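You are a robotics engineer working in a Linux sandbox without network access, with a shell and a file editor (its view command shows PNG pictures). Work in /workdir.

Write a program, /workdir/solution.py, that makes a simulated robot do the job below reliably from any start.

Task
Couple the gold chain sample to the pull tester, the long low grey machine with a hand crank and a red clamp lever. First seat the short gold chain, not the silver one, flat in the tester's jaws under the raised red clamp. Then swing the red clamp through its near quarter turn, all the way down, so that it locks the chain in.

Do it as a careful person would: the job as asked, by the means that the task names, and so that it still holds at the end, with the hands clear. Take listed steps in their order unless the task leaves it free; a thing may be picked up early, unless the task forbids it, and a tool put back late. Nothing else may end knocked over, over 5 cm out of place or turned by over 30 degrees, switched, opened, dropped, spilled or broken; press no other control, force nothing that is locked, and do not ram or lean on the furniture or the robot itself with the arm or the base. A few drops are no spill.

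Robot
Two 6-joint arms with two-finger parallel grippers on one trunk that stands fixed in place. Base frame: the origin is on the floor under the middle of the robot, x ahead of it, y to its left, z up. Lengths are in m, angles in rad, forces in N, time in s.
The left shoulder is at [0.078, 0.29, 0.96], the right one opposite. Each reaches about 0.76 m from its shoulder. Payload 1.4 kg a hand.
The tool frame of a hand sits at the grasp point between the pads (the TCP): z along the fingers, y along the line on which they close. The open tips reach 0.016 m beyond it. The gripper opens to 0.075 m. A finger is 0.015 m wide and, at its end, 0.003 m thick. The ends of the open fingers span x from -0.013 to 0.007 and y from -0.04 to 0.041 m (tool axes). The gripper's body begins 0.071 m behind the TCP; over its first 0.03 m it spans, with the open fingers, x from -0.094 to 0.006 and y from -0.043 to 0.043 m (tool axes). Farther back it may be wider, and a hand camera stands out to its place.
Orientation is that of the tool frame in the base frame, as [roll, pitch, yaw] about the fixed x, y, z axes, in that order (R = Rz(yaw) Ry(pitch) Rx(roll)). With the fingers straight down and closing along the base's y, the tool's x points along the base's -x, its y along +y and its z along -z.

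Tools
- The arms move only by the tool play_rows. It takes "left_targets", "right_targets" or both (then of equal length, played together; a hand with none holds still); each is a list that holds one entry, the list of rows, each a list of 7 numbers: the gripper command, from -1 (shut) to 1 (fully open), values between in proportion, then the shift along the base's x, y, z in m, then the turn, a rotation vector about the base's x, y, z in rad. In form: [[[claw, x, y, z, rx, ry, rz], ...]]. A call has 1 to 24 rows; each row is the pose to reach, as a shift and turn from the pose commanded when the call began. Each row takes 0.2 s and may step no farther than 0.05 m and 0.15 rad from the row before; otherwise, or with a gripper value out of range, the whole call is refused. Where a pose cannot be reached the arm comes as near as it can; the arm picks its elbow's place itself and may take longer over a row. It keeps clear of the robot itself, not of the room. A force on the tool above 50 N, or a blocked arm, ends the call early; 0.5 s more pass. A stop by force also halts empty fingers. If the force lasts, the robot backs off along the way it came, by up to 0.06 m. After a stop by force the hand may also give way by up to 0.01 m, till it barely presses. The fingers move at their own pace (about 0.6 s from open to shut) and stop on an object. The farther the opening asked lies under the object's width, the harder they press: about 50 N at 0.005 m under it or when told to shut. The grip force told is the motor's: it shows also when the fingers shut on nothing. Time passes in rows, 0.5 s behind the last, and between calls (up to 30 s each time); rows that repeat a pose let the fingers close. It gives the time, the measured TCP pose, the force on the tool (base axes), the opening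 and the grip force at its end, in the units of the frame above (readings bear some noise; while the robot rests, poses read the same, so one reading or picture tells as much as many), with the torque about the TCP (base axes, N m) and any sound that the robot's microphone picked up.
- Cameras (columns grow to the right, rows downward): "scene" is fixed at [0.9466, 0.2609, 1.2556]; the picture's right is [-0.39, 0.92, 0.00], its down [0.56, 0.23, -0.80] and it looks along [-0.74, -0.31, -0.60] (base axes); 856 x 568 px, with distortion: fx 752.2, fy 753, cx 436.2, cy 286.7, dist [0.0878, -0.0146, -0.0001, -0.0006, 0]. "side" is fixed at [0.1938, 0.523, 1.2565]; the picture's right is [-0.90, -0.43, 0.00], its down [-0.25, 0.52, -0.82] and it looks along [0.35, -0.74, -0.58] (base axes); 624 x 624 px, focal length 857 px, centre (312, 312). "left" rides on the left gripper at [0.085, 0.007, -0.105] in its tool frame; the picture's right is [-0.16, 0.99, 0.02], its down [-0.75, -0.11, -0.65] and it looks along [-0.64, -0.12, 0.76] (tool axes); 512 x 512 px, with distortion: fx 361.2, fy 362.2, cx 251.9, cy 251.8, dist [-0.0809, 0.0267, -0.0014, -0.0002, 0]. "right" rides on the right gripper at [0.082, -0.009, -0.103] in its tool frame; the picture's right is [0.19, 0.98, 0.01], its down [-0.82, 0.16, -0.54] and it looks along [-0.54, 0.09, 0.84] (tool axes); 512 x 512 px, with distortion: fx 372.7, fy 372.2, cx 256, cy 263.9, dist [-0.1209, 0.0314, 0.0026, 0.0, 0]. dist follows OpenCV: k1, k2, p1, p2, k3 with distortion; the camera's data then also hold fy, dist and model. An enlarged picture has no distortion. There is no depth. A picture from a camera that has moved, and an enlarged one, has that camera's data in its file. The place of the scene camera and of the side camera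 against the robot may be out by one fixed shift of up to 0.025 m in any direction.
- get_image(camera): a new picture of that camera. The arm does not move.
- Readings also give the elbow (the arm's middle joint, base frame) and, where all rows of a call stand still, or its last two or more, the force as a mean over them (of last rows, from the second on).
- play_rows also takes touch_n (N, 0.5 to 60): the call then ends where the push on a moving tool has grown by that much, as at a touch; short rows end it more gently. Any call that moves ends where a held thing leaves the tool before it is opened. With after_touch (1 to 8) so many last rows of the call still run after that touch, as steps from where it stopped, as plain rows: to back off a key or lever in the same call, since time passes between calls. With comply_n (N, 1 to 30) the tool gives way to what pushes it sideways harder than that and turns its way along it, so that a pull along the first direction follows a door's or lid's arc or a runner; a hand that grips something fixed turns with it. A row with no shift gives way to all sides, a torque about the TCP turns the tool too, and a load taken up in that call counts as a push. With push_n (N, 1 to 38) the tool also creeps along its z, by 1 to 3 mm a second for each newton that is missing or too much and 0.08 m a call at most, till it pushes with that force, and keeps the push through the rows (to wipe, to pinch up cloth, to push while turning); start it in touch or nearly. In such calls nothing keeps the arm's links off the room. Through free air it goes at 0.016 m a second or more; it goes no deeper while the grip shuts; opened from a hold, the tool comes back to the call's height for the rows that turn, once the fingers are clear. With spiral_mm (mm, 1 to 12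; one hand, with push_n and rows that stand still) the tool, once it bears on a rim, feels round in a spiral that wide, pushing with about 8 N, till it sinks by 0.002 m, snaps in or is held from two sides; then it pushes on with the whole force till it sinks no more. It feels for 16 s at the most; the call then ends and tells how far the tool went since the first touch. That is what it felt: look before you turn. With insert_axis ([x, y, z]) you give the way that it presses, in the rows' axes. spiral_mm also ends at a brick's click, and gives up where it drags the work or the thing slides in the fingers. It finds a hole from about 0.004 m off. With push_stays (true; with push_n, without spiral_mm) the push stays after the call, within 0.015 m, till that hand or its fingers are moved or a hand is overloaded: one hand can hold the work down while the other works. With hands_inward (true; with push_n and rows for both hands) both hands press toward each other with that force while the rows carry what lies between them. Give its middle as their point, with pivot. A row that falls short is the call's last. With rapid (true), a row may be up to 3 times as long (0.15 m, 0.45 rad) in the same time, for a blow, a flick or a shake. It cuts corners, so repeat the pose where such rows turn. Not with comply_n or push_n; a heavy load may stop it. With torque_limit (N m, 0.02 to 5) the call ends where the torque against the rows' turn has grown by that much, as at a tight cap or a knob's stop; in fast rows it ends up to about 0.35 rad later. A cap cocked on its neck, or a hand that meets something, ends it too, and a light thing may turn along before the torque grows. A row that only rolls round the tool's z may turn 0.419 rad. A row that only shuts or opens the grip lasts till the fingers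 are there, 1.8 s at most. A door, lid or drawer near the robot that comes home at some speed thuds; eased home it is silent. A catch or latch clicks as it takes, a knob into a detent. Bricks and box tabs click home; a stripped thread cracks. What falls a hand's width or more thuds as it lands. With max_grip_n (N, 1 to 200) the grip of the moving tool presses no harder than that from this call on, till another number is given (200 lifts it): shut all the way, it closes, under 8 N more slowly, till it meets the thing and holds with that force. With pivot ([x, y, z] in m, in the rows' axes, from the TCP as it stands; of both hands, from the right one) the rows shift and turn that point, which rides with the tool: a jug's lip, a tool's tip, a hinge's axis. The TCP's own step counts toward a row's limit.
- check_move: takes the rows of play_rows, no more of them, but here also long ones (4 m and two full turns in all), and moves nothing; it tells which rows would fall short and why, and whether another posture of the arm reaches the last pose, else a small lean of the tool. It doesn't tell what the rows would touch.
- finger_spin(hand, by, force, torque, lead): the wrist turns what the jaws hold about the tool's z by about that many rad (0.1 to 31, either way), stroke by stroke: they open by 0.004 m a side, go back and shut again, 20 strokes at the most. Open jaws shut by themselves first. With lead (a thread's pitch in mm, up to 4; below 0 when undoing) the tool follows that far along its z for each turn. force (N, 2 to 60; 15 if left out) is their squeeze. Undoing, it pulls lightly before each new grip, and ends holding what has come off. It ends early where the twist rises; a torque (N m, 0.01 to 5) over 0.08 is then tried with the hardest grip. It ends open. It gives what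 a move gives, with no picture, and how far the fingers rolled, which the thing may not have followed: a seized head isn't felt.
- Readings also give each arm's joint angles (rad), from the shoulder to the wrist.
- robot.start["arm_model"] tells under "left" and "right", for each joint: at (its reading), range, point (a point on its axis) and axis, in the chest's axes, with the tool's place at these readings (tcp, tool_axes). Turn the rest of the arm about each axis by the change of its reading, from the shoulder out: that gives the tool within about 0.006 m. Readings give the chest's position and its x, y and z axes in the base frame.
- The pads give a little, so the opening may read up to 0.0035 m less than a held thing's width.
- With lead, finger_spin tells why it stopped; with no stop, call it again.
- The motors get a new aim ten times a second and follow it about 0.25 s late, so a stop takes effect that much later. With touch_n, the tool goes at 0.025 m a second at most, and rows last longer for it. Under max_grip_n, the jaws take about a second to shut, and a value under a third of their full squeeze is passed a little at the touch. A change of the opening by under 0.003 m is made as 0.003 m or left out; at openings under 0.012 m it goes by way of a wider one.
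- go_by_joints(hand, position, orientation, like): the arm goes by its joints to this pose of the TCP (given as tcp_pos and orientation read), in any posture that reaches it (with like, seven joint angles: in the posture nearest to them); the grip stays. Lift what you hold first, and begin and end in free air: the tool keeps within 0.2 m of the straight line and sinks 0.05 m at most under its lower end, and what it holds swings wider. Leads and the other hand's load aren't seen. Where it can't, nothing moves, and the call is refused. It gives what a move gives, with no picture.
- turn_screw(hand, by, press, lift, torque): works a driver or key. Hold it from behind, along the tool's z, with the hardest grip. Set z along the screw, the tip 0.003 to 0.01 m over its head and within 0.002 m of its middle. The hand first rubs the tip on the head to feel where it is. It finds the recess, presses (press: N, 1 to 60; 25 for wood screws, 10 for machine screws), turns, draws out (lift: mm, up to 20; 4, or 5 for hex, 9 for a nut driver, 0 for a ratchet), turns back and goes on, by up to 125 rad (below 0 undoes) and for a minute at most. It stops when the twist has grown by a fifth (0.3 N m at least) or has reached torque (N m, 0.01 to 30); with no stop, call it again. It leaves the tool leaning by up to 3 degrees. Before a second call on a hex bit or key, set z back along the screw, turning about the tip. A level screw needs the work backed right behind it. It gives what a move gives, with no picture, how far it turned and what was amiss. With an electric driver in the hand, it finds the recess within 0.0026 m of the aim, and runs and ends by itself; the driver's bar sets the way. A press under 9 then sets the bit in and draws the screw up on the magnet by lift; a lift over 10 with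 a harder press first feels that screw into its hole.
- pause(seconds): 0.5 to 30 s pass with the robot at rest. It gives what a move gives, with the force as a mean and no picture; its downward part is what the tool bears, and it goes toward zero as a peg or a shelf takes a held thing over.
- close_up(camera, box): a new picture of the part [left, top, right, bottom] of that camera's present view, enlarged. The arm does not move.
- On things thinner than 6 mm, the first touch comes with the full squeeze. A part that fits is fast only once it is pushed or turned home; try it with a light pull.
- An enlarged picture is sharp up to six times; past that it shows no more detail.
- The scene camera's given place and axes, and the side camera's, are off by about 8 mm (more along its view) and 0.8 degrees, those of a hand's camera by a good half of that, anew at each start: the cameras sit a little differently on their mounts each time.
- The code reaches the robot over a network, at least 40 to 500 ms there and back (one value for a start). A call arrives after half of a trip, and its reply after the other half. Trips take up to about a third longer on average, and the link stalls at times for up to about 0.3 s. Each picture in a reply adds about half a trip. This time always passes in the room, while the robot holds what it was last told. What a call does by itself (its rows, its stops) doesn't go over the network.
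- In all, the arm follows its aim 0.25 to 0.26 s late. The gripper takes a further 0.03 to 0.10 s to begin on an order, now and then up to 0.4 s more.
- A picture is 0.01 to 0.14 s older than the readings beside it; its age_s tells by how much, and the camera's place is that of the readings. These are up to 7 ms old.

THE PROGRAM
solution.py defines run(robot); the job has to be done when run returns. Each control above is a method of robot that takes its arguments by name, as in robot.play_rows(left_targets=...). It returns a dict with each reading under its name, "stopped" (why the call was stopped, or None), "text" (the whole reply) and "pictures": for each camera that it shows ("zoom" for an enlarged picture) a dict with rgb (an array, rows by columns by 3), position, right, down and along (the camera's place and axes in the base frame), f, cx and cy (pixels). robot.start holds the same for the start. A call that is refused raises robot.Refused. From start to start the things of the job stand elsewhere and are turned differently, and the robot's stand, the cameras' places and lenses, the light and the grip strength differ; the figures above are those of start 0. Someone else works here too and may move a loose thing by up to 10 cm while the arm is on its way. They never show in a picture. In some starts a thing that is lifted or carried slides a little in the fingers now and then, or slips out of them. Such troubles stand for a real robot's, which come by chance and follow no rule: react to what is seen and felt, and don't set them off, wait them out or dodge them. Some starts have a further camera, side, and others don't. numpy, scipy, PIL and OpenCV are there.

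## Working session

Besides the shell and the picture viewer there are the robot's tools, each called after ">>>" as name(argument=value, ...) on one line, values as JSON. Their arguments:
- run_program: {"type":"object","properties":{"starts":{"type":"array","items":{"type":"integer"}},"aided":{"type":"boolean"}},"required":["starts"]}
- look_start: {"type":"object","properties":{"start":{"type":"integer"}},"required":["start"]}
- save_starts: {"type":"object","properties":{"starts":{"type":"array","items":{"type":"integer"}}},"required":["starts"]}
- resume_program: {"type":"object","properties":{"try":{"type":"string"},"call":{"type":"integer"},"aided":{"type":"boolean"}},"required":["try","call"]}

Start 0 reads:
time: 0.0
left_tcp_pos: [0.2996, 0.1476, 1.0214]
left_orientation: [3.142, 0.005, 3.138]
left_force: [0.4, 0.4, 0.1]
left_wrist_torque: [0.02, 0.0, 0.01]
left_opening: 0.0752
left_gripper_force: 0.0
left_joint angles: [0.494, 0.199, 0.0, 1.44, 1.497, 1.573, 0.49]
left_elbow: [0.1238, 0.266, 1.219]
right_tcp_pos: [0.3053, -0.1344, 0.9802]
right_orientation: [3.135, 0.0, -3.141]
right_force: [0.8, -0.7, -0.7]
right_wrist_torque: [-0.01, 0.03, -0.01]
right_opening: 0.0752
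right_gripper_force: 0.1
right_joint angles: [0.517, 0.23, 0.0, 1.567, 1.34, 1.564, 0.518]
right_elbow: [0.1299, -0.2601, 1.217]
chest position: [-0.0, 0.0, 0.9598]
chest axes: [[1.0, 0.0001, 0.0], [-0.0001, 1.0, 0.0], [0.0, 0.0, 1.0]]
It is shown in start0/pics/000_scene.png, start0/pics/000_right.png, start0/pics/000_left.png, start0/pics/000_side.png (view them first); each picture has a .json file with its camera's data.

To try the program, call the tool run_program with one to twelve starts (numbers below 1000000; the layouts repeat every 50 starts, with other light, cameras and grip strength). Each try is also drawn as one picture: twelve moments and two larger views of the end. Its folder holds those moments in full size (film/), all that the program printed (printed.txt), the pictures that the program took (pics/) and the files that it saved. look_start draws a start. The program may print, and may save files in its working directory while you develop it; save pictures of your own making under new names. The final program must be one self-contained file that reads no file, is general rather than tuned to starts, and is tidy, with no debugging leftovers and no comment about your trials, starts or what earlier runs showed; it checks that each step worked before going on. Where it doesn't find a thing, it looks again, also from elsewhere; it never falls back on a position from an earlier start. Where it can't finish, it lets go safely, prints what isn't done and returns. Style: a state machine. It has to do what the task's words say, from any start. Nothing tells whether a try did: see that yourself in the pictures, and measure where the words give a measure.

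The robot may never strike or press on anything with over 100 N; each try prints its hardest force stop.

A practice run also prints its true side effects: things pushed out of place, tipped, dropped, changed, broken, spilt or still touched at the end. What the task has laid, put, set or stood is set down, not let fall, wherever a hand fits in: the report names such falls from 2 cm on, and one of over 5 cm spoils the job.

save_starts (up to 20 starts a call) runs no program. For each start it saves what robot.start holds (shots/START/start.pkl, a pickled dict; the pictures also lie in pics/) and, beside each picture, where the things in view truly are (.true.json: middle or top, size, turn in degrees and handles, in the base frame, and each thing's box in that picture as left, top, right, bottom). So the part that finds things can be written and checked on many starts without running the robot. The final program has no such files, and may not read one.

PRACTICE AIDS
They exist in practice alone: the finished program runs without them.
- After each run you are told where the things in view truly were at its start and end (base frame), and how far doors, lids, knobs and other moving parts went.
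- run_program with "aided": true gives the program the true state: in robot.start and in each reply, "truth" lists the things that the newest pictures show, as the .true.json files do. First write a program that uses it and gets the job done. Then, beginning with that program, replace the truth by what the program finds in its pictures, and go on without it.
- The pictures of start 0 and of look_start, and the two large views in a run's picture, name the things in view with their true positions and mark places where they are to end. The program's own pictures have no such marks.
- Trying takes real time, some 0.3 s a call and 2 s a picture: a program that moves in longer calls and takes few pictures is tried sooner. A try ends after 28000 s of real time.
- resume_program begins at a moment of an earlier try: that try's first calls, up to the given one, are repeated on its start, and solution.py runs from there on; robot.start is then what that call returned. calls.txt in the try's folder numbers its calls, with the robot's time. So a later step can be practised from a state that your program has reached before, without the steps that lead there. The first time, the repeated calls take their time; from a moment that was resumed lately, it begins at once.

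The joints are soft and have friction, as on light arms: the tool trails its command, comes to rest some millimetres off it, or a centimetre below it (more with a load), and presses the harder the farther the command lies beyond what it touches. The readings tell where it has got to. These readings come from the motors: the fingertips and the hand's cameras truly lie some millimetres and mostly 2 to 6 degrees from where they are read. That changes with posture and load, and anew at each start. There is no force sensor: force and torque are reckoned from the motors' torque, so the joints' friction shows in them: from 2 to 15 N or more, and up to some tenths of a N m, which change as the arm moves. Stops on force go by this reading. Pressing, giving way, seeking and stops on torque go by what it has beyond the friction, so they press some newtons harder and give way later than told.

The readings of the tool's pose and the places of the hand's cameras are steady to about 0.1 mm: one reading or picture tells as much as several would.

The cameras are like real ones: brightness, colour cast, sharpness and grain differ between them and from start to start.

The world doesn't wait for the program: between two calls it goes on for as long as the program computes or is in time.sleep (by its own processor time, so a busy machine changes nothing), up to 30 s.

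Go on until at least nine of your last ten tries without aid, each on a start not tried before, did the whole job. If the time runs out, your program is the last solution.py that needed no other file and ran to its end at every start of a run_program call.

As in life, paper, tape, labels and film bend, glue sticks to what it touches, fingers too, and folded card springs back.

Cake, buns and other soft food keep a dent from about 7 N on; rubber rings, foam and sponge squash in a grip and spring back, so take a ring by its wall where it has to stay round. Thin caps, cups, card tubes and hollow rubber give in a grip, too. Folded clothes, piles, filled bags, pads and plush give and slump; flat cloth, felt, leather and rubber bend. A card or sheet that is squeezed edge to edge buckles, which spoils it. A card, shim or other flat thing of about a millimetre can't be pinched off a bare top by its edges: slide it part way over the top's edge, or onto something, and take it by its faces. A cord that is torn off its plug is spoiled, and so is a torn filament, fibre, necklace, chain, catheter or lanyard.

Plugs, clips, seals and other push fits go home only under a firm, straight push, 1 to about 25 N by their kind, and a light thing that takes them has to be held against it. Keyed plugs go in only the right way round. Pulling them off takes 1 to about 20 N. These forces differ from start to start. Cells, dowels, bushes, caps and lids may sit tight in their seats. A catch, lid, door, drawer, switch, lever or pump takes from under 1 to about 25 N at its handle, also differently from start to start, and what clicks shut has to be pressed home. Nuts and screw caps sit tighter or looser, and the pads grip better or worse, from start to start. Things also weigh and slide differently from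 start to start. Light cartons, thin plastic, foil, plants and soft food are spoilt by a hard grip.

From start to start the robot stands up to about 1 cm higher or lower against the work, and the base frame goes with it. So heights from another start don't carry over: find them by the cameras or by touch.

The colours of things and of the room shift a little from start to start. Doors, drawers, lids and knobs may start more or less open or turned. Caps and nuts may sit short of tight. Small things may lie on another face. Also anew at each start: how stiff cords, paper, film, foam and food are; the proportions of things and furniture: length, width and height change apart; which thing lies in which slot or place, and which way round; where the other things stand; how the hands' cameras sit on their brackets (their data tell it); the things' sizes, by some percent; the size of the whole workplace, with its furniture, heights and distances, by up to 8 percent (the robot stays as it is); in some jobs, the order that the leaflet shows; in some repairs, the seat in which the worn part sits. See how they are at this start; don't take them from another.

```bash
cd /workdir; ls -laR . | head -50; for f in start0/pics/*.json; do echo $f; cat $f; echo; done; nproc; free -g; python -c "import sys; print(sys.version)"; pip list 2>/dev/null
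```

```text
.:
total 16
drwxr-xr-x  4 agent agent 4096 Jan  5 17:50 .
drwxr-xr-x 22 root  root  4096 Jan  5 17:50 ..
drwxr-xr-x  2 agent agent 4096 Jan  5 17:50 pics
drwxr-xr-x  3 agent agent 4096 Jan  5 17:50 start0

./pics:
total 8
drwxr-xr-x 2 agent agent 4096 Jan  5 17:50 .
drwxr-xr-x 4 agent agent 4096 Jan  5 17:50 ..

./start0:
total 12
drwxr-xr-x 3 agent agent 4096 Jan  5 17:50 .
drwxr-xr-x 4 agent agent 4096 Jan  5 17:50 ..
drwxr-xr-x 2 agent agent 4096 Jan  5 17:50 pics

./start0/pics:
total 2252
drwxr-xr-x 2 agent agent   4096 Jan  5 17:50 .
drwxr-xr-x 3 agent agent   4096 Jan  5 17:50 ..
-rw-r--r-- 1 agent agent    279 Jan  1  1970 000_left.json
-rw-r--r-- 1 agent agent 398726 Jan  1  1970 000_left.png
-rw-r--r-- 1 agent agent    272 Jan  1  1970 000_right.json
-rw-r--r-- 1 agent agent 408544 Jan  1  1970 000_right.png
-rw-r--r-- 1 agent agent    277 Jan  1  1970 000_scene.json
-rw-r--r-- 1 agent agent 785917 Jan  1  1970 000_scene.png
-rw-r--r-- 1 agent agent    197 Jan  1  1970 000_side.json
-rw-r--r-- 1 agent agent 683872 Jan  1  1970 000_side.png
start0/pics/000_left.json
{"position": [0.2132, 0.155, 1.1264], "right": [0.1681, 0.9855, -0.0205], "down": [0.7466, -0.1137, 0.6554], "along": [0.6437, -0.1255, -0.7549], "f": 361.2, "cx": 251.9, "cy": 251.8, "fy": 362.2, "dist": [-0.0809, 0.0267, -0.0014, -0.0002, 0], "model": "radial", "age_s": 0.049}
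start0/pics/000_right.json
{"position": [0.2236, -0.143, 1.0847], "right": [-0.1885, 0.982, -0.0045], "down": [0.8235, 0.1605, 0.5441], "along": [0.5351, 0.0989, -0.839], "f": 372.7, "cx": 256.0, "cy": 263.9, "fy": 372.2, "dist": [-0.1209, 0.0314, 0.0026, 0.0, 0], "model": "radial", "age_s": 0.043}
start0/pics/000_scene.json
{"position": [0.9466, 0.2609, 1.2556], "right": [-0.3862, 0.9224, 0.0], "down": [0.5572, 0.2333, -0.7969], "along": [-0.7351, -0.3077, -0.6041], "f": 752.2, "cx": 436.2, "cy": 286.7, "fy": 753.0, "dist": [0.0878, -0.0146, -0.0001, -0.0006, 0], "model": "radial", "age_s": 0.03}
start0/pics/000_side.json
{"position": [0.1938, 0.523, 1.2565], "right": [-0.9009, -0.434, 0.0], "down": [-0.2507, 0.5204, -0.8163], "along": [0.3543, -0.7354, -0.5776], "f": 857.2, "cx": 312.0, "cy": 312.0, "age_s": 0.032}
2
               total        used        free      shared  buff/cache   available
Mem:               3           0           3           0           0           3
Swap:              0           0           0
3.13.15 (main, Aug  5 2026, 12:25:43) [GCC 15.3.0]
```

View /workdir/start0/pics/000_scene.png

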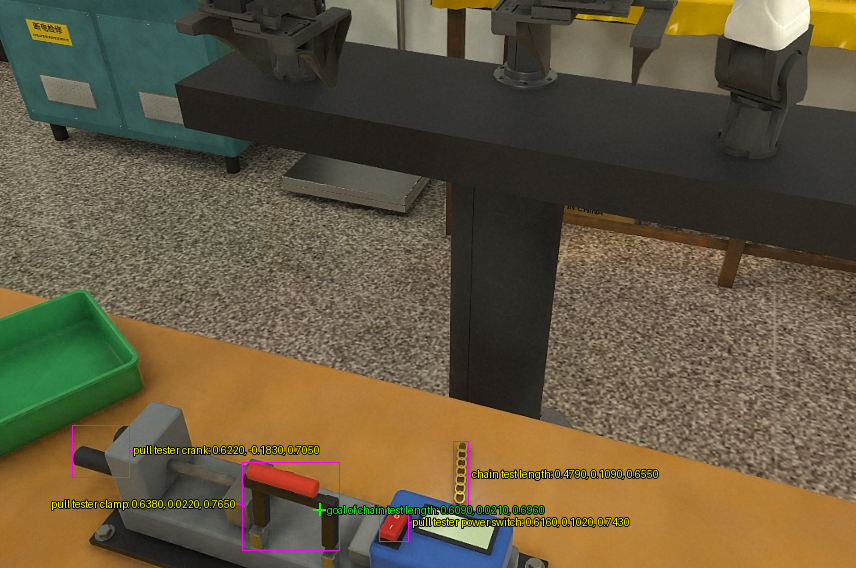

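View /workdir/start0/pics/000_right.png

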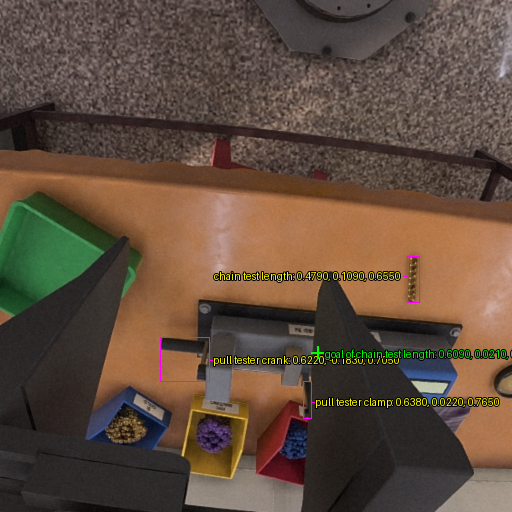

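View /workdir/start0/pics/000_left.png

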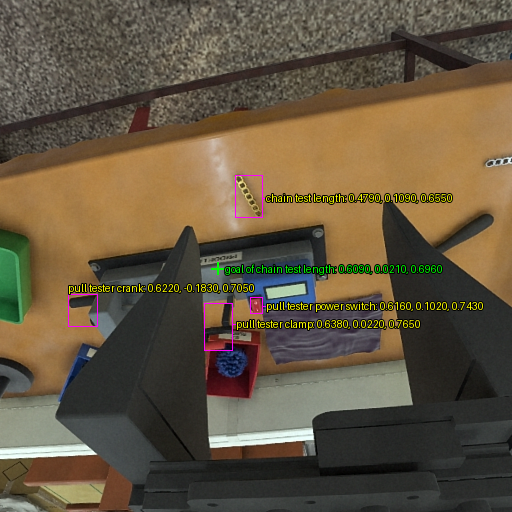

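View /workdir/start0/pics/000_side.png

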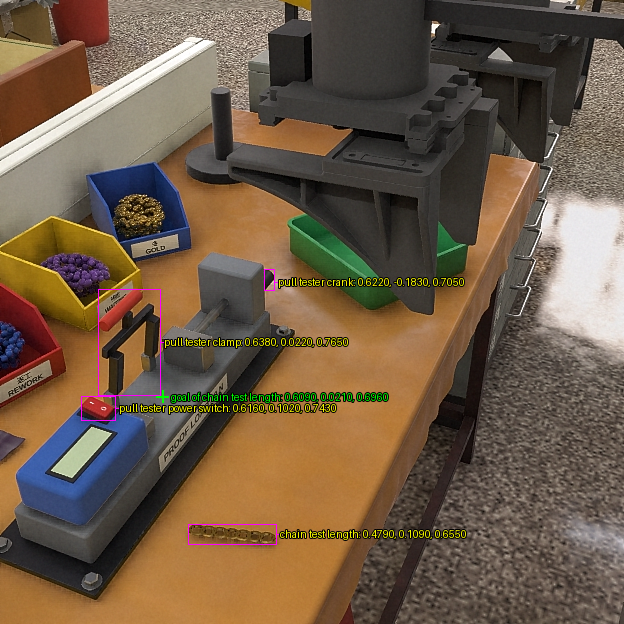

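>>> save_starts(starts=[0,1,2,3,4,5,6,7,8,9,10,11,12,13,14,15,16,17,18,19])

```text
shots/0: start.pkl, pics/000_scene.true.json, pics/000_right.true.json, pics/000_left.true.json, pics/000_side.true.json
shots/1: start.pkl, pics/000_scene.true.json, pics/000_right.true.json, pics/000_left.true.json, pics/000_side.true.json
shots/2: start.pkl, pics/000_scene.true.json, pics/000_right.true.json, pics/000_left.true.json, pics/000_side.true.json
shots/3: start.pkl, pics/000_scene.true.json, pics/000_right.true.json, pics/000_left.true.json, pics/000_side.true.json
shots/4: start.pkl, pics/000_scene.true.json, pics/000_right.true.json, pics/000_left.true.json, pics/000_side.true.json
shots/5: start.pkl, pics/000_scene.true.json, pics/000_right.true.json, pics/000_left.true.json, pics/000_side.true.json
shots/6: start.pkl, pics/000_scene.true.json, pics/000_right.true.json, pics/000_left.true.json, pics/000_side.true.json
shots/7: start.pkl, pics/000_scene.true.json, pics/000_right.true.json, pics/000_left.true.json, pics/000_side.true.json
shots/8: start.pkl, pics/000_scene.true.json, pics/000_right.true.json, pics/000_left.true.json, pics/000_side.true.json
shots/9: start.pkl, pics/000_scene.true.json, pics/000_right.true.json, pics/000_left.true.json, pics/000_side.true.json
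shots/10: start.pkl, pics/000_scene.true.json, pics/000_right.true.json, pics/000_left.true.json, pics/000_side.true.json
shots/11: start.pkl, pics/000_scene.true.json, pics/000_right.true.json, pics/000_left.true.json, pics/000_side.true.json
shots/12: start.pkl, pics/000_scene.true.json, pics/000_right.true.json, pics/000_left.true.json, pics/000_side.true.json
shots/13: start.pkl, pics/000_scene.true.json, pics/000_right.true.json, pics/000_left.true.json, pics/000_side.true.json
shots/14: start.pkl, pics/000_scene.true.json, pics/000_right.true.json, pics/000_left.true.json, pics/000_side.true.json
shots/15: start.pkl, pics/000_scene.true.json, pics/000_right.true.json, pics/000_left.true.json, pics/000_side.true.json
shots/16: start.pkl, pics/000_scene.true.json, pics/000_right.true.json, pics/000_left.true.json, pics/000_side.true.json
shots/17: start.pkl, pics/000_scene.true.json, pics/000_right.true.json, pics/000_left.true.json, pics/000_side.true.json
shots/18: start.pkl, pics/000_scene.true.json, pics/000_right.true.json, pics/000_left.true.json, pics/000_side.true.json
shots/19: start.pkl, pics/000_scene.true.json, pics/000_right.true.json, pics/000_left.true.json, pics/000_side.true.json
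```

>>> save_starts(starts=[20,21,22,23,24,25,26,27,28,29,30,31,32,33,34,35,36,37,38,39])

```text
shots/20: start.pkl, pics/000_scene.true.json, pics/000_right.true.json, pics/000_left.true.json, pics/000_side.true.json
shots/21: start.pkl, pics/000_scene.true.json, pics/000_right.true.json, pics/000_left.true.json, pics/000_side.true.json
shots/22: start.pkl, pics/000_scene.true.json, pics/000_right.true.json, pics/000_left.true.json, pics/000_side.true.json
shots/23: start.pkl, pics/000_scene.true.json, pics/000_right.true.json, pics/000_left.true.json, pics/000_side.true.json
shots/24: start.pkl, pics/000_scene.true.json, pics/000_right.true.json, pics/000_left.true.json, pics/000_side.true.json
shots/25: start.pkl, pics/000_scene.true.json, pics/000_right.true.json, pics/000_left.true.json, pics/000_side.true.json
shots/26: start.pkl, pics/000_scene.true.json, pics/000_right.true.json, pics/000_left.true.json, pics/000_side.true.json
shots/27: start.pkl, pics/000_scene.true.json, pics/000_right.true.json, pics/000_left.true.json, pics/000_side.true.json
shots/28: start.pkl, pics/000_scene.true.json, pics/000_right.true.json, pics/000_left.true.json, pics/000_side.true.json
shots/29: start.pkl, pics/000_scene.true.json, pics/000_right.true.json, pics/000_left.true.json, pics/000_side.true.json
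shots/30: start.pkl, pics/000_scene.true.json, pics/000_right.true.json, pics/000_left.true.json, pics/000_side.true.json
shots/31: start.pkl, pics/000_scene.true.json, pics/000_right.true.json, pics/000_left.true.json, pics/000_side.true.json
shots/32: start.pkl, pics/000_scene.true.json, pics/000_right.true.json, pics/000_left.true.json, pics/000_side.true.json
shots/33: start.pkl, pics/000_scene.true.json, pics/000_right.true.json, pics/000_left.true.json, pics/000_side.true.json
shots/34: start.pkl, pics/000_scene.true.json, pics/000_right.true.json, pics/000_left.true.json, pics/000_side.true.json
shots/35: start.pkl, pics/000_scene.true.json, pics/000_right.true.json, pics/000_left.true.json, pics/000_side.true.json
shots/36: start.pkl, pics/000_scene.true.json, pics/000_right.true.json, pics/000_left.true.json, pics/000_side.true.json
shots/37: start.pkl, pics/000_scene.true.json, pics/000_right.true.json, pics/000_left.true.json, pics/000_side.true.json
shots/38: start.pkl, pics/000_scene.true.json, pics/000_right.true.json, pics/000_left.true.json, pics/000_side.true.json
shots/39: start.pkl, pics/000_scene.true.json, pics/000_right.true.json, pics/000_left.true.json, pics/000_side.true.json
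```

```bash
cd /workdir; mkdir -p dev; cat > dev/summ.py <<'E'
import json,glob,pickle,os
import numpy as np
for s in sorted(map(int,os.listdir('shots'))):
    T={}
    for f in glob.glob(f'shots/{s}/pics/*.true.json'):
        for t in json.load(open(f))['things']: T.setdefault(t['name'],t).setdefault('cams',[]).append(f.split('_')[-1].split('.')[0][:2])
    d=pickle.load(open(f'shots/{s}/start.pkl','rb'))
    c=T.get('chain test length',{}); j=T.get('pull tester jaws',{}); k=T.get('pull tester clamp',{})
    print(s,'ch',c.get('centre'),c.get('size'),c.get('yaw'),c.get('tilt'),c.get('cams'),'| jaw',j.get('top'),j.get('size'),j.get('yaw'),'| h',k.get('handles'),k.get('pivot'),k.get('now'),k.get('shut_open'),[n for n in T if not n.startswith('pull') and n!='chain test length'])
    print('      ',d['left_tcp_pos'],d['right_tcp_pos'],d['pictures']['scene']['position'],d['pictures']['scene']['rgb'].shape,d['pictures']['left']['rgb'].shape,d['pictures']['left']['f'],d['chest position'])
E
python dev/summ.py
```

```text
0 ch [0.479, 0.109, 0.655] [0.078, 0.012, 0.005] 18.0 0 ['si', 'sc', 'ri', 'le'] | jaw [0.609, 0.021, 0.696] [0.084, 0.031] -87.0 | h [[0.643, 0.022, 0.792]] [0.644, 0.022, 0.711] 80.0 [0.0, 80.0] []
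       [0.2996, 0.1476, 1.0214] [0.3053, -0.1344, 0.9802] [0.9466 0.2609 1.2556] (568, 856, 3) (512, 512, 3) 361.2 [-0.0, 0.0, 0.9598]
1 ch [0.41, 0.115, 0.811] [0.085, 0.013, 0.007] 154.0 0 ['si', 'si', 'sc', 'sc', 'ri', 'ri', 'le', 'le'] | jaw [0.586, -0.045, 0.86] [0.091, 0.033] -90.0 | h [[0.624, -0.045, 0.965]] [0.624, -0.045, 0.877] 80.0 [0.0, 80.0] ['magnifying glass', 'green pass tub', 'nickel tester power switch', 'velvet cloth', 'bead hank']
       [0.3955, 0.3031, 0.8883] [0.3955, -0.3039, 0.8842] [ 0.2952 -0.8018  1.7527] (568, 856, 3) (512, 512, 3) 338.5 [0.0, -0.0002, 0.9599]
2 ch [0.458, 0.207, 0.748] [0.084, 0.013, 0.006] 68.0 0 ['si', 'sc', 'ri', 'le'] | jaw [0.573, -0.036, 0.794] [0.09, 0.033] -87.0 | h [[0.611, -0.034, 0.898]] [0.611, -0.034, 0.81] 80.0 [0.0, 80.0] []
       [0.3051, 0.1367, 1.0083] [0.2504, -0.1055, 1.0301] [0.9271 0.0932 1.446 ] (568, 856, 3) (512, 512, 3) 314.5 [-0.0001, 0.0, 0.96]
3 ch [0.453, -0.141, 0.656] [0.078, 0.012, 0.006] 148.0 0 ['si', 'si', 'sc', 'sc', 'ri', 'ri', 'le', 'le'] | jaw [0.581, 0.0, 0.698] [0.084, 0.031] -87.0 | h [[0.615, 0.002, 0.794]] [0.617, 0.002, 0.712] 80.0 [0.0, 80.0] ['green pass tub']
       [0.3064, 0.1335, 0.9661] [0.3638, -0.1443, 0.9354] [ 0.4214 -0.4973  1.3584] (568, 856, 3) (512, 512, 3) 315.7 [0.0, -0.0002, 0.9601]
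4 ch [0.479, 0.273, 0.723] [0.085, 0.013, 0.006] 87.0 0 ['si', 'sc', 'ri', 'le'] | jaw [0.552, -0.118, 0.766] [0.091, 0.033] -92.0 | h [[0.588, -0.12, 0.87]] [0.59, -0.12, 0.782] 80.0 [0.0, 80.0] []
       [0.2643, 0.0712, 0.9804] [0.2993, -0.1478, 1.0019] [0.8852 0.5208 1.2908] (568, 856, 3) (512, 512, 3) 362.0 [-0.0001, 0.0001, 0.96]
5 ch [0.521, -0.044, 0.73] [0.08, 0.013, 0.006] 42.0 0 ['si', 'si', 'sc', 'sc', 'ri', 'ri', 'le', 'le'] | jaw [0.613, -0.088, 0.777] [0.085, 0.031] -91.0 | h [[0.649, -0.089, 0.877]] [0.649, -0.089, 0.794] 80.0 [0.0, 80.0] []
       [0.2643, 0.0706, 0.9876] [0.2996, -0.1447, 0.9874] [0.937  0.1127 1.4062] (568, 856, 3) (512, 512, 3) 351.0 [-0.0001, -0.0003, 0.9602]
6 ch [0.402, -0.179, 0.716] [0.076, 0.012, 0.006] 160.0 0 ['si', 'si', 'sc', 'sc', 'ri', 'ri', 'le', 'le'] | jaw [0.537, -0.127, 0.759] [0.082, 0.03] -96.0 | h [[0.571, -0.131, 0.854]] [0.572, -0.131, 0.775] 80.0 [0.0, 80.0] ['green pass tub']
       [0.272, 0.0318, 0.9649] [0.3232, -0.2257, 0.964] [ 0.2099 -0.6857  1.2575] (568, 856, 3) (512, 512, 3) 374.8 [0.0, 0.0, 0.96]
7 ch [0.432, 0.191, 0.629] [0.076, 0.012, 0.005] -149.0 0 ['si', 'si', 'sc', 'sc', 'ri', 'ri', 'le', 'le'] | jaw [0.606, -0.068, 0.669] [0.082, 0.03] -92.0 | h [[0.639, -0.069, 0.762]] [0.641, -0.069, 0.684] 80.0 [0.0, 80.0] ['magnifying glass']
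       [0.4123, 0.2054, 0.9025] [0.2883, -0.1674, 0.9883] [ 0.1125 -0.5191  1.2069] (568, 856, 3) (512, 512, 3) 375.8 [0.0, 0.0, 0.9601]
8 ch [0.358, -0.025, 0.67] [0.084, 0.013, 0.006] 69.0 0 ['si', 'si', 'sc', 'sc', 'ri', 'ri', 'le', 'le'] | jaw [0.53, -0.019, 0.713] [0.091, 0.033] -89.0 | h [[0.567, -0.019, 0.816]] [0.568, -0.019, 0.728] 80.0 [0.0, 80.0] []
       [0.3713, 0.1343, 0.927] [0.2969, -0.1526, 1.0096] [ 0.0509 -0.7805  1.5484] (568, 856, 3) (512, 512, 3) 363.1 [0.0, 0.0001, 0.96]
9 ch [0.427, 0.036, 0.876] [0.088, 0.014, 0.007] 65.0 0 ['si', 'si', 'sc', 'sc', 'ri', 'ri', 'le', 'le'] | jaw [0.573, -0.058, 0.928] [0.095, 0.034] -94.0 | h [[0.613, -0.061, 1.038]] [0.613, -0.061, 0.947] 80.0 [0.0, 80.0] ['green pass tub', 'red reject tub', 'magnifying glass']
       [0.3025, 0.3013, 1.0324] [0.2365, -0.4634, 1.0346] [ 0.1394 -0.6245  1.6483] (568, 856, 3) (512, 512, 3) 397.8 [-0.0001, 0.0001, 0.9601]
10 ch [0.363, -0.011, 0.718] [0.08, 0.013, 0.006] 67.0 0 ['si', 'si', 'sc', 'sc', 'ri', 'ri', 'le', 'le'] | jaw [0.545, -0.134, 0.764] [0.086, 0.031] -95.0 | h [[0.581, -0.137, 0.864]] [0.581, -0.137, 0.781] 80.0 [0.0, 80.0] []
       [0.2729, 0.0276, 0.9756] [0.2731, -0.1916, 1.0245] [ 0.8402 -0.3852  1.3538] (568, 856, 3) (512, 512, 3) 367.8 [-0.0, 0.0001, 0.9601]
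11 ch [0.379, -0.095, 0.719] [0.088, 0.014, 0.006] 147.0 0 ['si', 'si', 'sc', 'sc', 'ri', 'ri', 'le', 'le'] | jaw [0.558, -0.019, 0.765] [0.094, 0.034] -86.0 | h [[0.596, -0.017, 0.872]] [0.597, -0.016, 0.781] 80.0 [0.0, 80.0] []
       [0.3089, 0.1225, 0.9832] [0.3099, -0.1211, 0.9833] [ 0.5108 -0.5499  1.3702] (568, 856, 3) (512, 512, 3) 382.6 [-0.0, -0.0001, 0.9601]
12 ch [0.444, 0.049, 0.834] [0.088, 0.014, 0.007] 179.0 0 ['si', 'si', 'sc', 'sc', 'ri', 'ri', 'le', 'le'] | jaw [0.574, -0.033, 0.884] [0.095, 0.034] -84.0 | h [[0.614, -0.029, 0.994]] [0.614, -0.029, 0.902] 80.0 [0.0, 80.0] ['green pass tub', 'magnifying glass', 'velvet cloth']
       [0.3959, 0.2971, 0.8863] [0.397, -0.3008, 0.8845] [ 0.2222 -0.4915  1.5787] (568, 856, 3) (512, 512, 3) 410.6 [0.0001, 0.0001, 0.96]
13 ch [0.381, 0.021, 0.729] [0.086, 0.014, 0.006] 174.0 0 ['si', 'si', 'sc', 'sc', 'ri', 'ri', 'le', 'le'] | jaw [0.587, 0.029, 0.774] [0.093, 0.034] -85.0 | h [[0.624, 0.032, 0.88]] [0.626, 0.033, 0.79] 80.0 [0.0, 80.0] []
       [0.2507, 0.1052, 1.0153] [0.3031, -0.1318, 1.0129] [0.3969 0.4949 1.4683] (568, 856, 3) (512, 512, 3) 398.1 [0.0001, -0.0002, 0.9599]
14 ch [0.461, 0.036, 0.645] [0.079, 0.012, 0.005] 128.0 0 ['si', 'si', 'sc', 'sc', 'ri', 'ri', 'le', 'le'] | jaw [0.565, 0.014, 0.686] [0.085, 0.031] -88.0 | h [[0.599, 0.015, 0.782]] [0.601, 0.015, 0.7] 80.0 [0.0, 80.0] ['green pass tub', 'magnifying glass']
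       [0.366, 0.1497, 0.9463] [0.3755, -0.1223, 0.8933] [ 0.2171 -0.5535  1.1797] (568, 856, 3) (512, 512, 3) 350.6 [-0.0001, -0.0, 0.9599]
15 ch [0.408, -0.015, 0.722] [0.087, 0.014, 0.006] 139.0 0 ['si', 'si', 'sc', 'sc', 'ri', 'ri', 'le', 'le'] | jaw [0.615, -0.045, 0.766] [0.093, 0.034] -85.0 | h [[0.652, -0.041, 0.872]] [0.654, -0.041, 0.782] 80.0 [0.0, 80.0] []
       [0.3009, 0.1401, 0.9825] [0.254, -0.1021, 1.0188] [ 0.4651 -0.5489  1.3957] (568, 856, 3) (512, 512, 3) 331.1 [0.0003, -0.0, 0.9601]
16 ch [0.37, 0.112, 0.764] [0.086, 0.014, 0.006] -44.0 0 ['si', 'si', 'sc', 'sc', 'ri', 'ri', 'le', 'le'] | jaw [0.555, -0.032, 0.81] [0.092, 0.034] -90.0 | h [[0.592, -0.032, 0.915]] [0.593, -0.032, 0.826] 80.0 [0.0, 80.0] []
       [0.295, 0.1541, 1.0258] [0.2527, -0.1017, 1.0256] [ 0.415  -0.5713  1.3848] (568, 856, 3) (512, 512, 3) 407.1 [0.0001, -0.0001, 0.9601]
17 ch [0.434, -0.088, 0.722] [0.088, 0.014, 0.006] 95.0 0 ['si', 'si', 'sc', 'sc', 'ri', 'ri', 'le', 'le'] | jaw [0.63, -0.064, 0.767] [0.094, 0.034] -93.0 | h [[0.667, -0.066, 0.874]] [0.669, -0.066, 0.783] 80.0 [0.0, 80.0] ['green pass tub']
       [0.2626, 0.0691, 0.9843] [0.3245, -0.2228, 0.9837] [0.353  0.4231 1.4391] (568, 856, 3) (512, 512, 3) 396.8 [0.0002, -0.0001, 0.9599]
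18 ch [0.461, 0.196, 0.786] [0.085, 0.013, 0.006] 97.0 0 ['si', 'si', 'sc', 'sc', 'ri', 'ri', 'le', 'le'] | jaw [0.688, -0.137, 0.832] [0.091, 0.033] -88.0 | h [[0.726, -0.136, 0.936]] [0.726, -0.136, 0.849] 80.0 [0.0, 80.0] ['green pass tub', 'nickel tester power switch', 'nickel tester test button', 'magnifying glass']
       [0.3977, 0.2995, 0.8854] [0.3968, -0.3025, 0.8846] [ 0.4456 -0.5104  1.5578] (568, 856, 3) (512, 512, 3) 328.2 [-0.0, 0.0001, 0.9598]
19 ch [0.456, 0.045, 0.729] [0.089, 0.014, 0.006] 129.0 0 ['si', 'si', 'sc', 'sc', 'ri', 'ri', 'le', 'le'] | jaw [0.556, -0.111, 0.776] [0.095, 0.035] -95.0 | h [[0.595, -0.115, 0.884]] [0.596, -0.115, 0.793] 80.0 [0.0, 80.0] []
       [0.2841, 0.4306, 1.0173] [0.2854, -0.1732, 0.9944] [0.9537 0.4575 1.3638] (568, 856, 3) (512, 512, 3) 329.6 [-0.0001, -0.0, 0.9599]
20 ch [0.426, 0.094, 0.723] [0.087, 0.014, 0.006] 124.0 0 ['si', 'si', 'sc', 'sc', 'ri', 'ri', 'le', 'le'] | jaw [0.603, -0.087, 0.768] [0.093, 0.034] -95.0 | h [[0.64, -0.09, 0.874]] [0.642, -0.09, 0.784] 80.0 [0.0, 80.0] []
       [0.2763, 0.4442, 1.0229] [0.2888, -0.1669, 1.0175] [0.5049 0.8239 1.8078] (568, 856, 3) (512, 512, 3) 385.1 [0.0002, -0.0002, 0.96]
21 ch [0.501, 0.126, 0.64] [0.08, 0.013, 0.005] 95.0 0 ['si', 'si', 'sc', 'sc', 'ri', 'ri', 'le', 'le'] | jaw [0.572, -0.01, 0.681] [0.086, 0.031] -88.0 | h [[0.607, -0.008, 0.778]] [0.608, -0.008, 0.695] 80.0 [0.0, 80.0] []
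       [0.349, 0.1883, 0.9526] [0.3058, -0.1339, 0.9613] [ 0.8233 -0.1997  1.3381] (568, 856, 3) (512, 512, 3) 395.1 [0.0, -0.0, 0.9598]
22 ch [0.538, 0.123, 0.756] [0.085, 0.014, 0.006] 46.0 0 ['si', 'si', 'sc', 'sc', 'ri', 'ri', 'le', 'le'] | jaw [0.555, -0.14, 0.805] [0.092, 0.033] -96.0 | h [[0.593, -0.143, 0.911]] [0.593, -0.143, 0.822] 80.0 [0.0, 80.0] ['nickel tester power switch', 'nickel tester test button']
       [0.2853, 0.4292, 1.0193] [0.2982, -0.1492, 1.0211] [0.5244 0.5728 1.5869] (568, 856, 3) (512, 512, 3) 373.6 [0.0001, -0.0001, 0.96]
23 ch [0.525, 0.26, 0.719] [0.076, 0.012, 0.006] -103.0 0 ['si', 'si', 'sc', 'sc', 'ri', 'ri', 'le', 'le'] | jaw [0.584, 0.022, 0.764] [0.082, 0.03] -84.0 | h [[0.618, 0.026, 0.858]] [0.618, 0.026, 0.779] 80.0 [0.0, 80.0] ['magnifying glass', 'green pass tub', 'nickel tester power switch']
       [0.352, 0.2381, 0.9683] [0.3179, -0.0968, 0.9689] [0.8184 0.4859 1.3527] (568, 856, 3) (512, 512, 3) 338.0 [0.0, -0.0, 0.96]
24 ch [0.563, 0.147, 0.785] [0.088, 0.014, 0.007] -148.0 0 ['si', 'si', 'sc', 'sc', 'ri', 'ri', 'le', 'le'] | jaw [0.726, -0.106, 0.837] [0.095, 0.035] -96.0 | h [[0.766, -0.111, 0.947]] [0.766, -0.111, 0.855] 80.0 [0.0, 80.0] ['green pass tub']
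       [0.3964, 0.2992, 0.8852] [0.3984, -0.3033, 0.8845] [ 0.3051 -0.536   1.5195] (568, 856, 3) (512, 512, 3) 380.7 [-0.0, -0.0, 0.9599]
25 ch [0.45, 0.09, 0.779] [0.085, 0.014, 0.006] 122.0 0 ['si', 'si', 'sc', 'sc', 'ri', 'ri', 'le', 'le'] | jaw [0.63, -0.086, 0.825] [0.092, 0.033] -96.0 | h [[0.667, -0.09, 0.931]] [0.668, -0.09, 0.842] 80.0 [0.0, 80.0] ['green pass tub']
       [0.3962, 0.3011, 0.885] [0.3989, -0.2991, 0.8847] [ 1.0272 -0.6868  1.5771] (568, 856, 3) (512, 512, 3) 354.9 [0.0001, -0.0, 0.96]
26 ch [0.557, 0.13, 0.771] [0.085, 0.013, 0.007] -86.0 0 ['si', 'si', 'sc', 'sc', 'ri', 'ri', 'le', 'le'] | jaw [0.617, -0.064, 0.82] [0.091, 0.033] -94.0 | h [[0.655, -0.067, 0.926]] [0.655, -0.067, 0.838] 80.0 [0.0, 80.0] ['green pass tub', 'magnifying glass']
       [0.3972, 0.2987, 0.885] [0.3965, -0.3027, 0.8841] [ 0.5232 -0.4484  1.5714] (568, 856, 3) (512, 512, 3) 350.2 [0.0, 0.0001, 0.9601]
27 ch [0.364, 0.024, 0.668] [0.076, 0.012, 0.005] -42.0 0 ['si', 'si', 'sc', 'sc', 'ri', 'ri', 'le', 'le'] | jaw [0.526, -0.04, 0.709] [0.082, 0.03] -87.0 | h [[0.559, -0.038, 0.802]] [0.561, -0.038, 0.723] 80.0 [0.0, 80.0] ['magnifying glass']
       [0.3229, 0.0815, 0.9138] [0.3097, -0.1254, 1.0006] [ 0.0961 -0.5019  1.3195] (568, 856, 3) (512, 512, 3) 388.9 [0.0001, -0.0, 0.96]
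28 ch [0.414, -0.024, 0.725] [0.086, 0.014, 0.006] 148.0 0 ['si', 'si', 'sc', 'sc', 'ri', 'ri', 'le', 'le'] | jaw [0.587, -0.107, 0.769] [0.093, 0.034] -92.0 | h [[0.624, -0.108, 0.874]] [0.626, -0.108, 0.785] 80.0 [0.0, 80.0] []
       [0.2693, 0.0472, 0.9856] [0.324, -0.2217, 0.9845] [0.5735 0.4598 1.3578] (568, 856, 3) (512, 512, 3) 340.0 [-0.0001, 0.0, 0.9599]
29 ch [0.448, -0.011, 0.636] [0.079, 0.012, 0.005] -66.0 0 ['si', 'si', 'sc', 'sc', 'ri', 'ri', 'le', 'le'] | jaw [0.56, -0.118, 0.677] [0.085, 0.031] -96.0 | h [[0.594, -0.121, 0.773]] [0.596, -0.121, 0.691] 80.0 [0.0, 80.0] []
       [0.3306, 0.0428, 0.8859] [0.3284, -0.2598, 0.9858] [0.5346 0.3395 1.3386] (568, 856, 3) (512, 512, 3) 362.1 [-0.0001, 0.0001, 0.96]
30 ch [0.289, 0.179, 0.785] [0.086, 0.014, 0.006] -18.0 0 ['si', 'si', 'sc', 'sc', 'ri', 'ri', 'le', 'le'] | jaw [0.47, -0.196, 0.832] [0.093, 0.034] -94.0 | h [[0.508, -0.199, 0.939]] [0.509, -0.199, 0.849] 80.0 [0.0, 80.0] ['magnifying glass', 'green pass tub', 'nickel tester', 'nickel tester lid', 'bead hank']
       [0.3965, 0.2991, 0.8858] [0.3027, -0.3001, 0.8842] [0.1177 0.7472 1.8307] (568, 856, 3) (512, 512, 3) 351.6 [0.0001, -0.0001, 0.9598]
31 ch [0.459, -0.158, 0.793] [0.086, 0.014, 0.007] 103.0 0 ['si', 'si', 'sc', 'sc', 'ri', 'ri', 'le', 'le'] | jaw [0.59, -0.067, 0.842] [0.092, 0.033] -96.0 | h [[0.629, -0.071, 0.948]] [0.629, -0.071, 0.859] 80.0 [0.0, 80.0] ['green pass tub', 'magnifying glass', 'bead hank', 'red reject tub', 'open parts bin']
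       [0.3971, 0.3025, 0.8844] [0.3967, -0.3026, 0.8844] [0.2576 0.5066 1.5061] (568, 856, 3) (512, 512, 3) 349.9 [0.0, -0.0001, 0.96]
32 ch [0.487, 0.306, 0.753] [0.085, 0.013, 0.006] 13.0 0 ['si', 'si', 'sc', 'sc', 'ri', 'ri', 'le', 'le'] | jaw [0.604, -0.058, 0.799] [0.091, 0.033] -92.0 | h [[0.641, -0.059, 0.904]] [0.642, -0.059, 0.816] 80.0 [0.0, 80.0] ['nickel tester power switch']
       [0.2593, 0.4699, 1.013] [0.2598, -0.0869, 1.0153] [ 0.4089 -0.3093  1.5664] (568, 856, 3) (512, 512, 3) 410.2 [0.0001, 0.0, 0.9601]
33 ch [0.476, -0.026, 0.836] [0.087, 0.014, 0.007] -179.0 0 ['si', 'si', 'sc', 'sc', 'ri', 'ri', 'le', 'le'] | jaw [0.621, -0.026, 0.886] [0.094, 0.034] -84.0 | h [[0.66, -0.021, 0.995]] [0.66, -0.021, 0.904] 80.0 [0.0, 80.0] ['magnifying glass', 'green pass tub']
       [0.3975, 0.2977, 0.8847] [0.3987, -0.3026, 0.8839] [ 0.5151 -0.5145  1.5924] (568, 856, 3) (512, 512, 3) 383.1 [0.0, 0.0001, 0.9599]
34 ch [0.47, 0.177, 0.75] [0.078, 0.012, 0.006] 28.0 0 ['si', 'si', 'sc', 'sc', 'ri', 'ri', 'le', 'le'] | jaw [0.602, -0.124, 0.796] [0.084, 0.031] -95.0 | h [[0.637, -0.127, 0.894]] [0.637, -0.127, 0.812] 80.0 [0.0, 80.0] ['nickel tester power switch', 'nickel tester test button']
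       [0.2799, 0.4397, 1.0025] [0.3039, -0.1468, 1.0082] [ 0.5245 -0.3818  1.55  ] (568, 856, 3) (512, 512, 3) 327.0 [-0.0, -0.0001, 0.9601]
35 ch [0.375, -0.194, 0.753] [0.088, 0.014, 0.006] -141.0 0 ['si', 'si', 'sc', 'sc', 'ri', 'ri', 'le', 'le'] | jaw [0.61, -0.048, 0.8] [0.095, 0.034] -93.0 | h [[0.648, -0.05, 0.909]] [0.649, -0.051, 0.817] 80.0 [0.0, 80.0] []
       [0.2661, 0.0639, 1.0192] [0.3217, -0.2294, 1.0191] [1.141  0.0754 1.7357] (568, 856, 3) (512, 512, 3) 342.3 [0.0, -0.0001, 0.96]
36 ch [0.324, 0.42, 0.739] [0.077, 0.012, 0.006] -30.0 0 ['si', 'si', 'sc', 'sc', 'ri', 'ri', 'le', 'le'] | jaw [0.522, 0.065, 0.784] [0.083, 0.03] -84.0 | h [[0.557, 0.069, 0.88]] [0.557, 0.069, 0.8] 80.0 [0.0, 80.0] ['magnifying glass', 'green pass tub']
       [0.3242, 0.2236, 0.9903] [0.2708, -0.0209, 0.9906] [0.0318 0.7832 1.3384] (568, 856, 3) (512, 512, 3) 406.0 [-0.0, 0.0001, 0.96]
37 ch [0.4, -0.094, 0.708] [0.076, 0.012, 0.006] -120.0 0 ['si', 'si', 'sc', 'sc', 'ri', 'ri', 'le', 'le'] | jaw [0.594, -0.11, 0.753] [0.081, 0.03] -94.0 | h [[0.628, -0.112, 0.848]] [0.628, -0.112, 0.769] 80.0 [0.0, 80.0] ['green pass tub']
       [0.268, 0.0546, 0.9964] [0.3437, -0.1912, 0.9584] [ 0.9466 -0.1366  1.3635] (568, 856, 3) (512, 512, 3) 373.3 [-0.0001, 0.0001, 0.9601]
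38 ch [0.437, -0.065, 0.675] [0.078, 0.012, 0.006] -127.0 0 ['si', 'si', 'sc', 'sc', 'ri', 'ri', 'le', 'le'] | jaw [0.584, -0.12, 0.717] [0.084, 0.031] -97.0 | h [[0.618, -0.125, 0.813]] [0.619, -0.125, 0.731] 80.0 [0.0, 80.0] ['green pass tub']
       [0.3235, 0.0886, 0.9239] [0.3174, -0.2329, 0.9848] [ 0.8162 -0.5215  1.2366] (568, 856, 3) (512, 512, 3) 375.1 [0.0001, -0.0, 0.9598]
39 ch [0.345, 0.179, 0.725] [0.08, 0.013, 0.006] -107.0 0 ['si', 'sc', 'ri', 'le'] | jaw [0.538, 0.02, 0.772] [0.086, 0.031] -85.0 | h [[0.574, 0.023, 0.871]] [0.574, 0.023, 0.788] 80.0 [0.0, 80.0] ['green pass tub']
       [0.2961, 0.1535, 1.025] [0.3136, -0.1113, 0.9816] [1.0745 0.123  1.7013] (568, 856, 3) (512, 512, 3) 353.1 [0.0, -0.0, 0.96]
```

```bash
cd /workdir; cat shots/1/pics/000_scene.true.json; echo; cat > dev/mont.py <<'E'
import sys,pickle,cv2,numpy as np
def load(s): return pickle.load(open(f'/workdir/shots/{s}/start.pkl','rb'))
cam=sys.argv[1]; a,b=int(sys.argv[2]),int(sys.argv[3]); cols=int(sys.argv[4]); W=int(sys.argv[5])
ims=[]
for s in range(a,b):
    p=load(s)['pictures'].get(cam)
    im=p['rgb'][:,:,::-1].copy()
    im=cv2.resize(im,(W,int(W*im.shape[0]/im.shape[1])),interpolation=cv2.INTER_AREA)
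    cv2.putText(im,str(s),(5,25),0,0.8,(0,255,255),2)
    ims.append(im)
while len(ims)%cols: ims.append(ims[0]*0)
cv2.imwrite(f'/workdir/dev/m_{cam}.png',np.vstack([np.hstack(ims[i:i+cols]) for i in range(0,len(ims),cols)]))
E
python dev/mont.py scene 1 13 3 640; python dev/mont.py side 1 13 4 480; python dev/mont.py left 1 13 4 480
```

```text
{"time_s": 0.0, "things": [{"name": "chain test length", "centre": [0.41, 0.115, 0.811], "size": [0.085, 0.013, 0.007], "yaw": 154.0, "tilt": 0, "foot_top_z": [0.807, 0.814], "box": [410, 262, 456, 277]}, {"name": "pull tester jaws", "top": [0.586, -0.045, 0.86], "size": [0.091, 0.033], "yaw": -90.0}, {"name": "pull tester clamp", "centre": [0.617, -0.045, 0.935], "handles": [[0.624, -0.045, 0.965]], "moves": "turns", "axis": [-0.01, 1.0, 0.0], "pivot": [0.624, -0.045, 0.877], "now": 80.0, "shut_open": [0.0, 80.0], "box": [568, 243, 603, 317]}, {"name": "chain test length", "centre": [0.461, 0.265, 0.811], "size": [0.085, 0.013, 0.007], "yaw": -90.0, "tilt": 0, "foot_top_z": [0.807, 0.814], "box": [443, 195, 456, 226]}, {"name": "pull tester crank", "centre": [0.59, -0.266, 0.872], "handles": [[0.59, -0.282, 0.858]], "moves": "turns", "axis": [-0.01, 1.0, 0.0], "pivot": [0.59, -0.236, 0.911], "now": 0.0, "shut_open": [0.0, 360.0], "box": [589, 386, 619, 466]}, {"name": "magnifying glass", "centre": [0.602, 0.441, 0.817], "size": [0.188, 0.087, 0.02], "yaw": -43.0, "tilt": 0, "foot_top_z": [0.807, 0.827], "handles": [[0.567, 0.473, 0.817]], "box": [465, 124, 548, 170]}, {"name": "green pass tub", "centre": [0.54, -0.542, 0.837], "size": [0.174, 0.218, 0.059], "yaw": -46.0, "tilt": 0, "foot_top_z": [0.807, 0.866], "box": [574, 529, 685, 576]}, {"name": "pull tester power switch", "centre": [0.598, 0.043, 0.915], "moves": "turns",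 "axis": [-0.01, 1.0, 0.0], "pivot": [0.598, 0.043, 0.913], "now": -0.0, "shut_open": [0.0, 24.0], "box": [546, 238, 566, 252]}, {"name": "nickel tester power switch", "centre": [0.532, 0.713, 0.904], "moves": "turns", "axis": [-0.01, 1.0, 0.0], "pivot": [0.533, 0.713, 0.903], "now": -0.0, "shut_open": [0.0, 24.0], "box": [446, 30, 457, 45]}, {"name": "velvet cloth", "centre": [0.801, 0.173, 0.808], "corners": [[0.895, 0.054, 0.809], [0.886, 0.298, 0.808], [0.699, 0.294, 0.811], [0.707, 0.05, 0.808]], "top_z": 0.811, "own_corners": [[0.699, 0.294, 0.811], [0.707, 0.05, 0.808], [0.895, 0.054, 0.809], [0.886, 0.298, 0.808]], "lies_open": 1.0, "box": [570, 178, 715, 280]}, {"name": "bead hank", "centre": [0.828, -0.411, 0.857], "size": [0.101, 0.067, 0.03], "yaw": -14.0, "tilt": 0, "foot_top_z": [0.842, 0.871], "box": [780, 485, 860, 539]}, {"name": "bead hank", "centre": [0.837, -0.238, 0.857], "size": [0.101, 0.067, 0.03], "yaw": 3.0, "tilt": 0, "foot_top_z": [0.842, 0.871], "box": [734, 375, 799, 420]}]}
```

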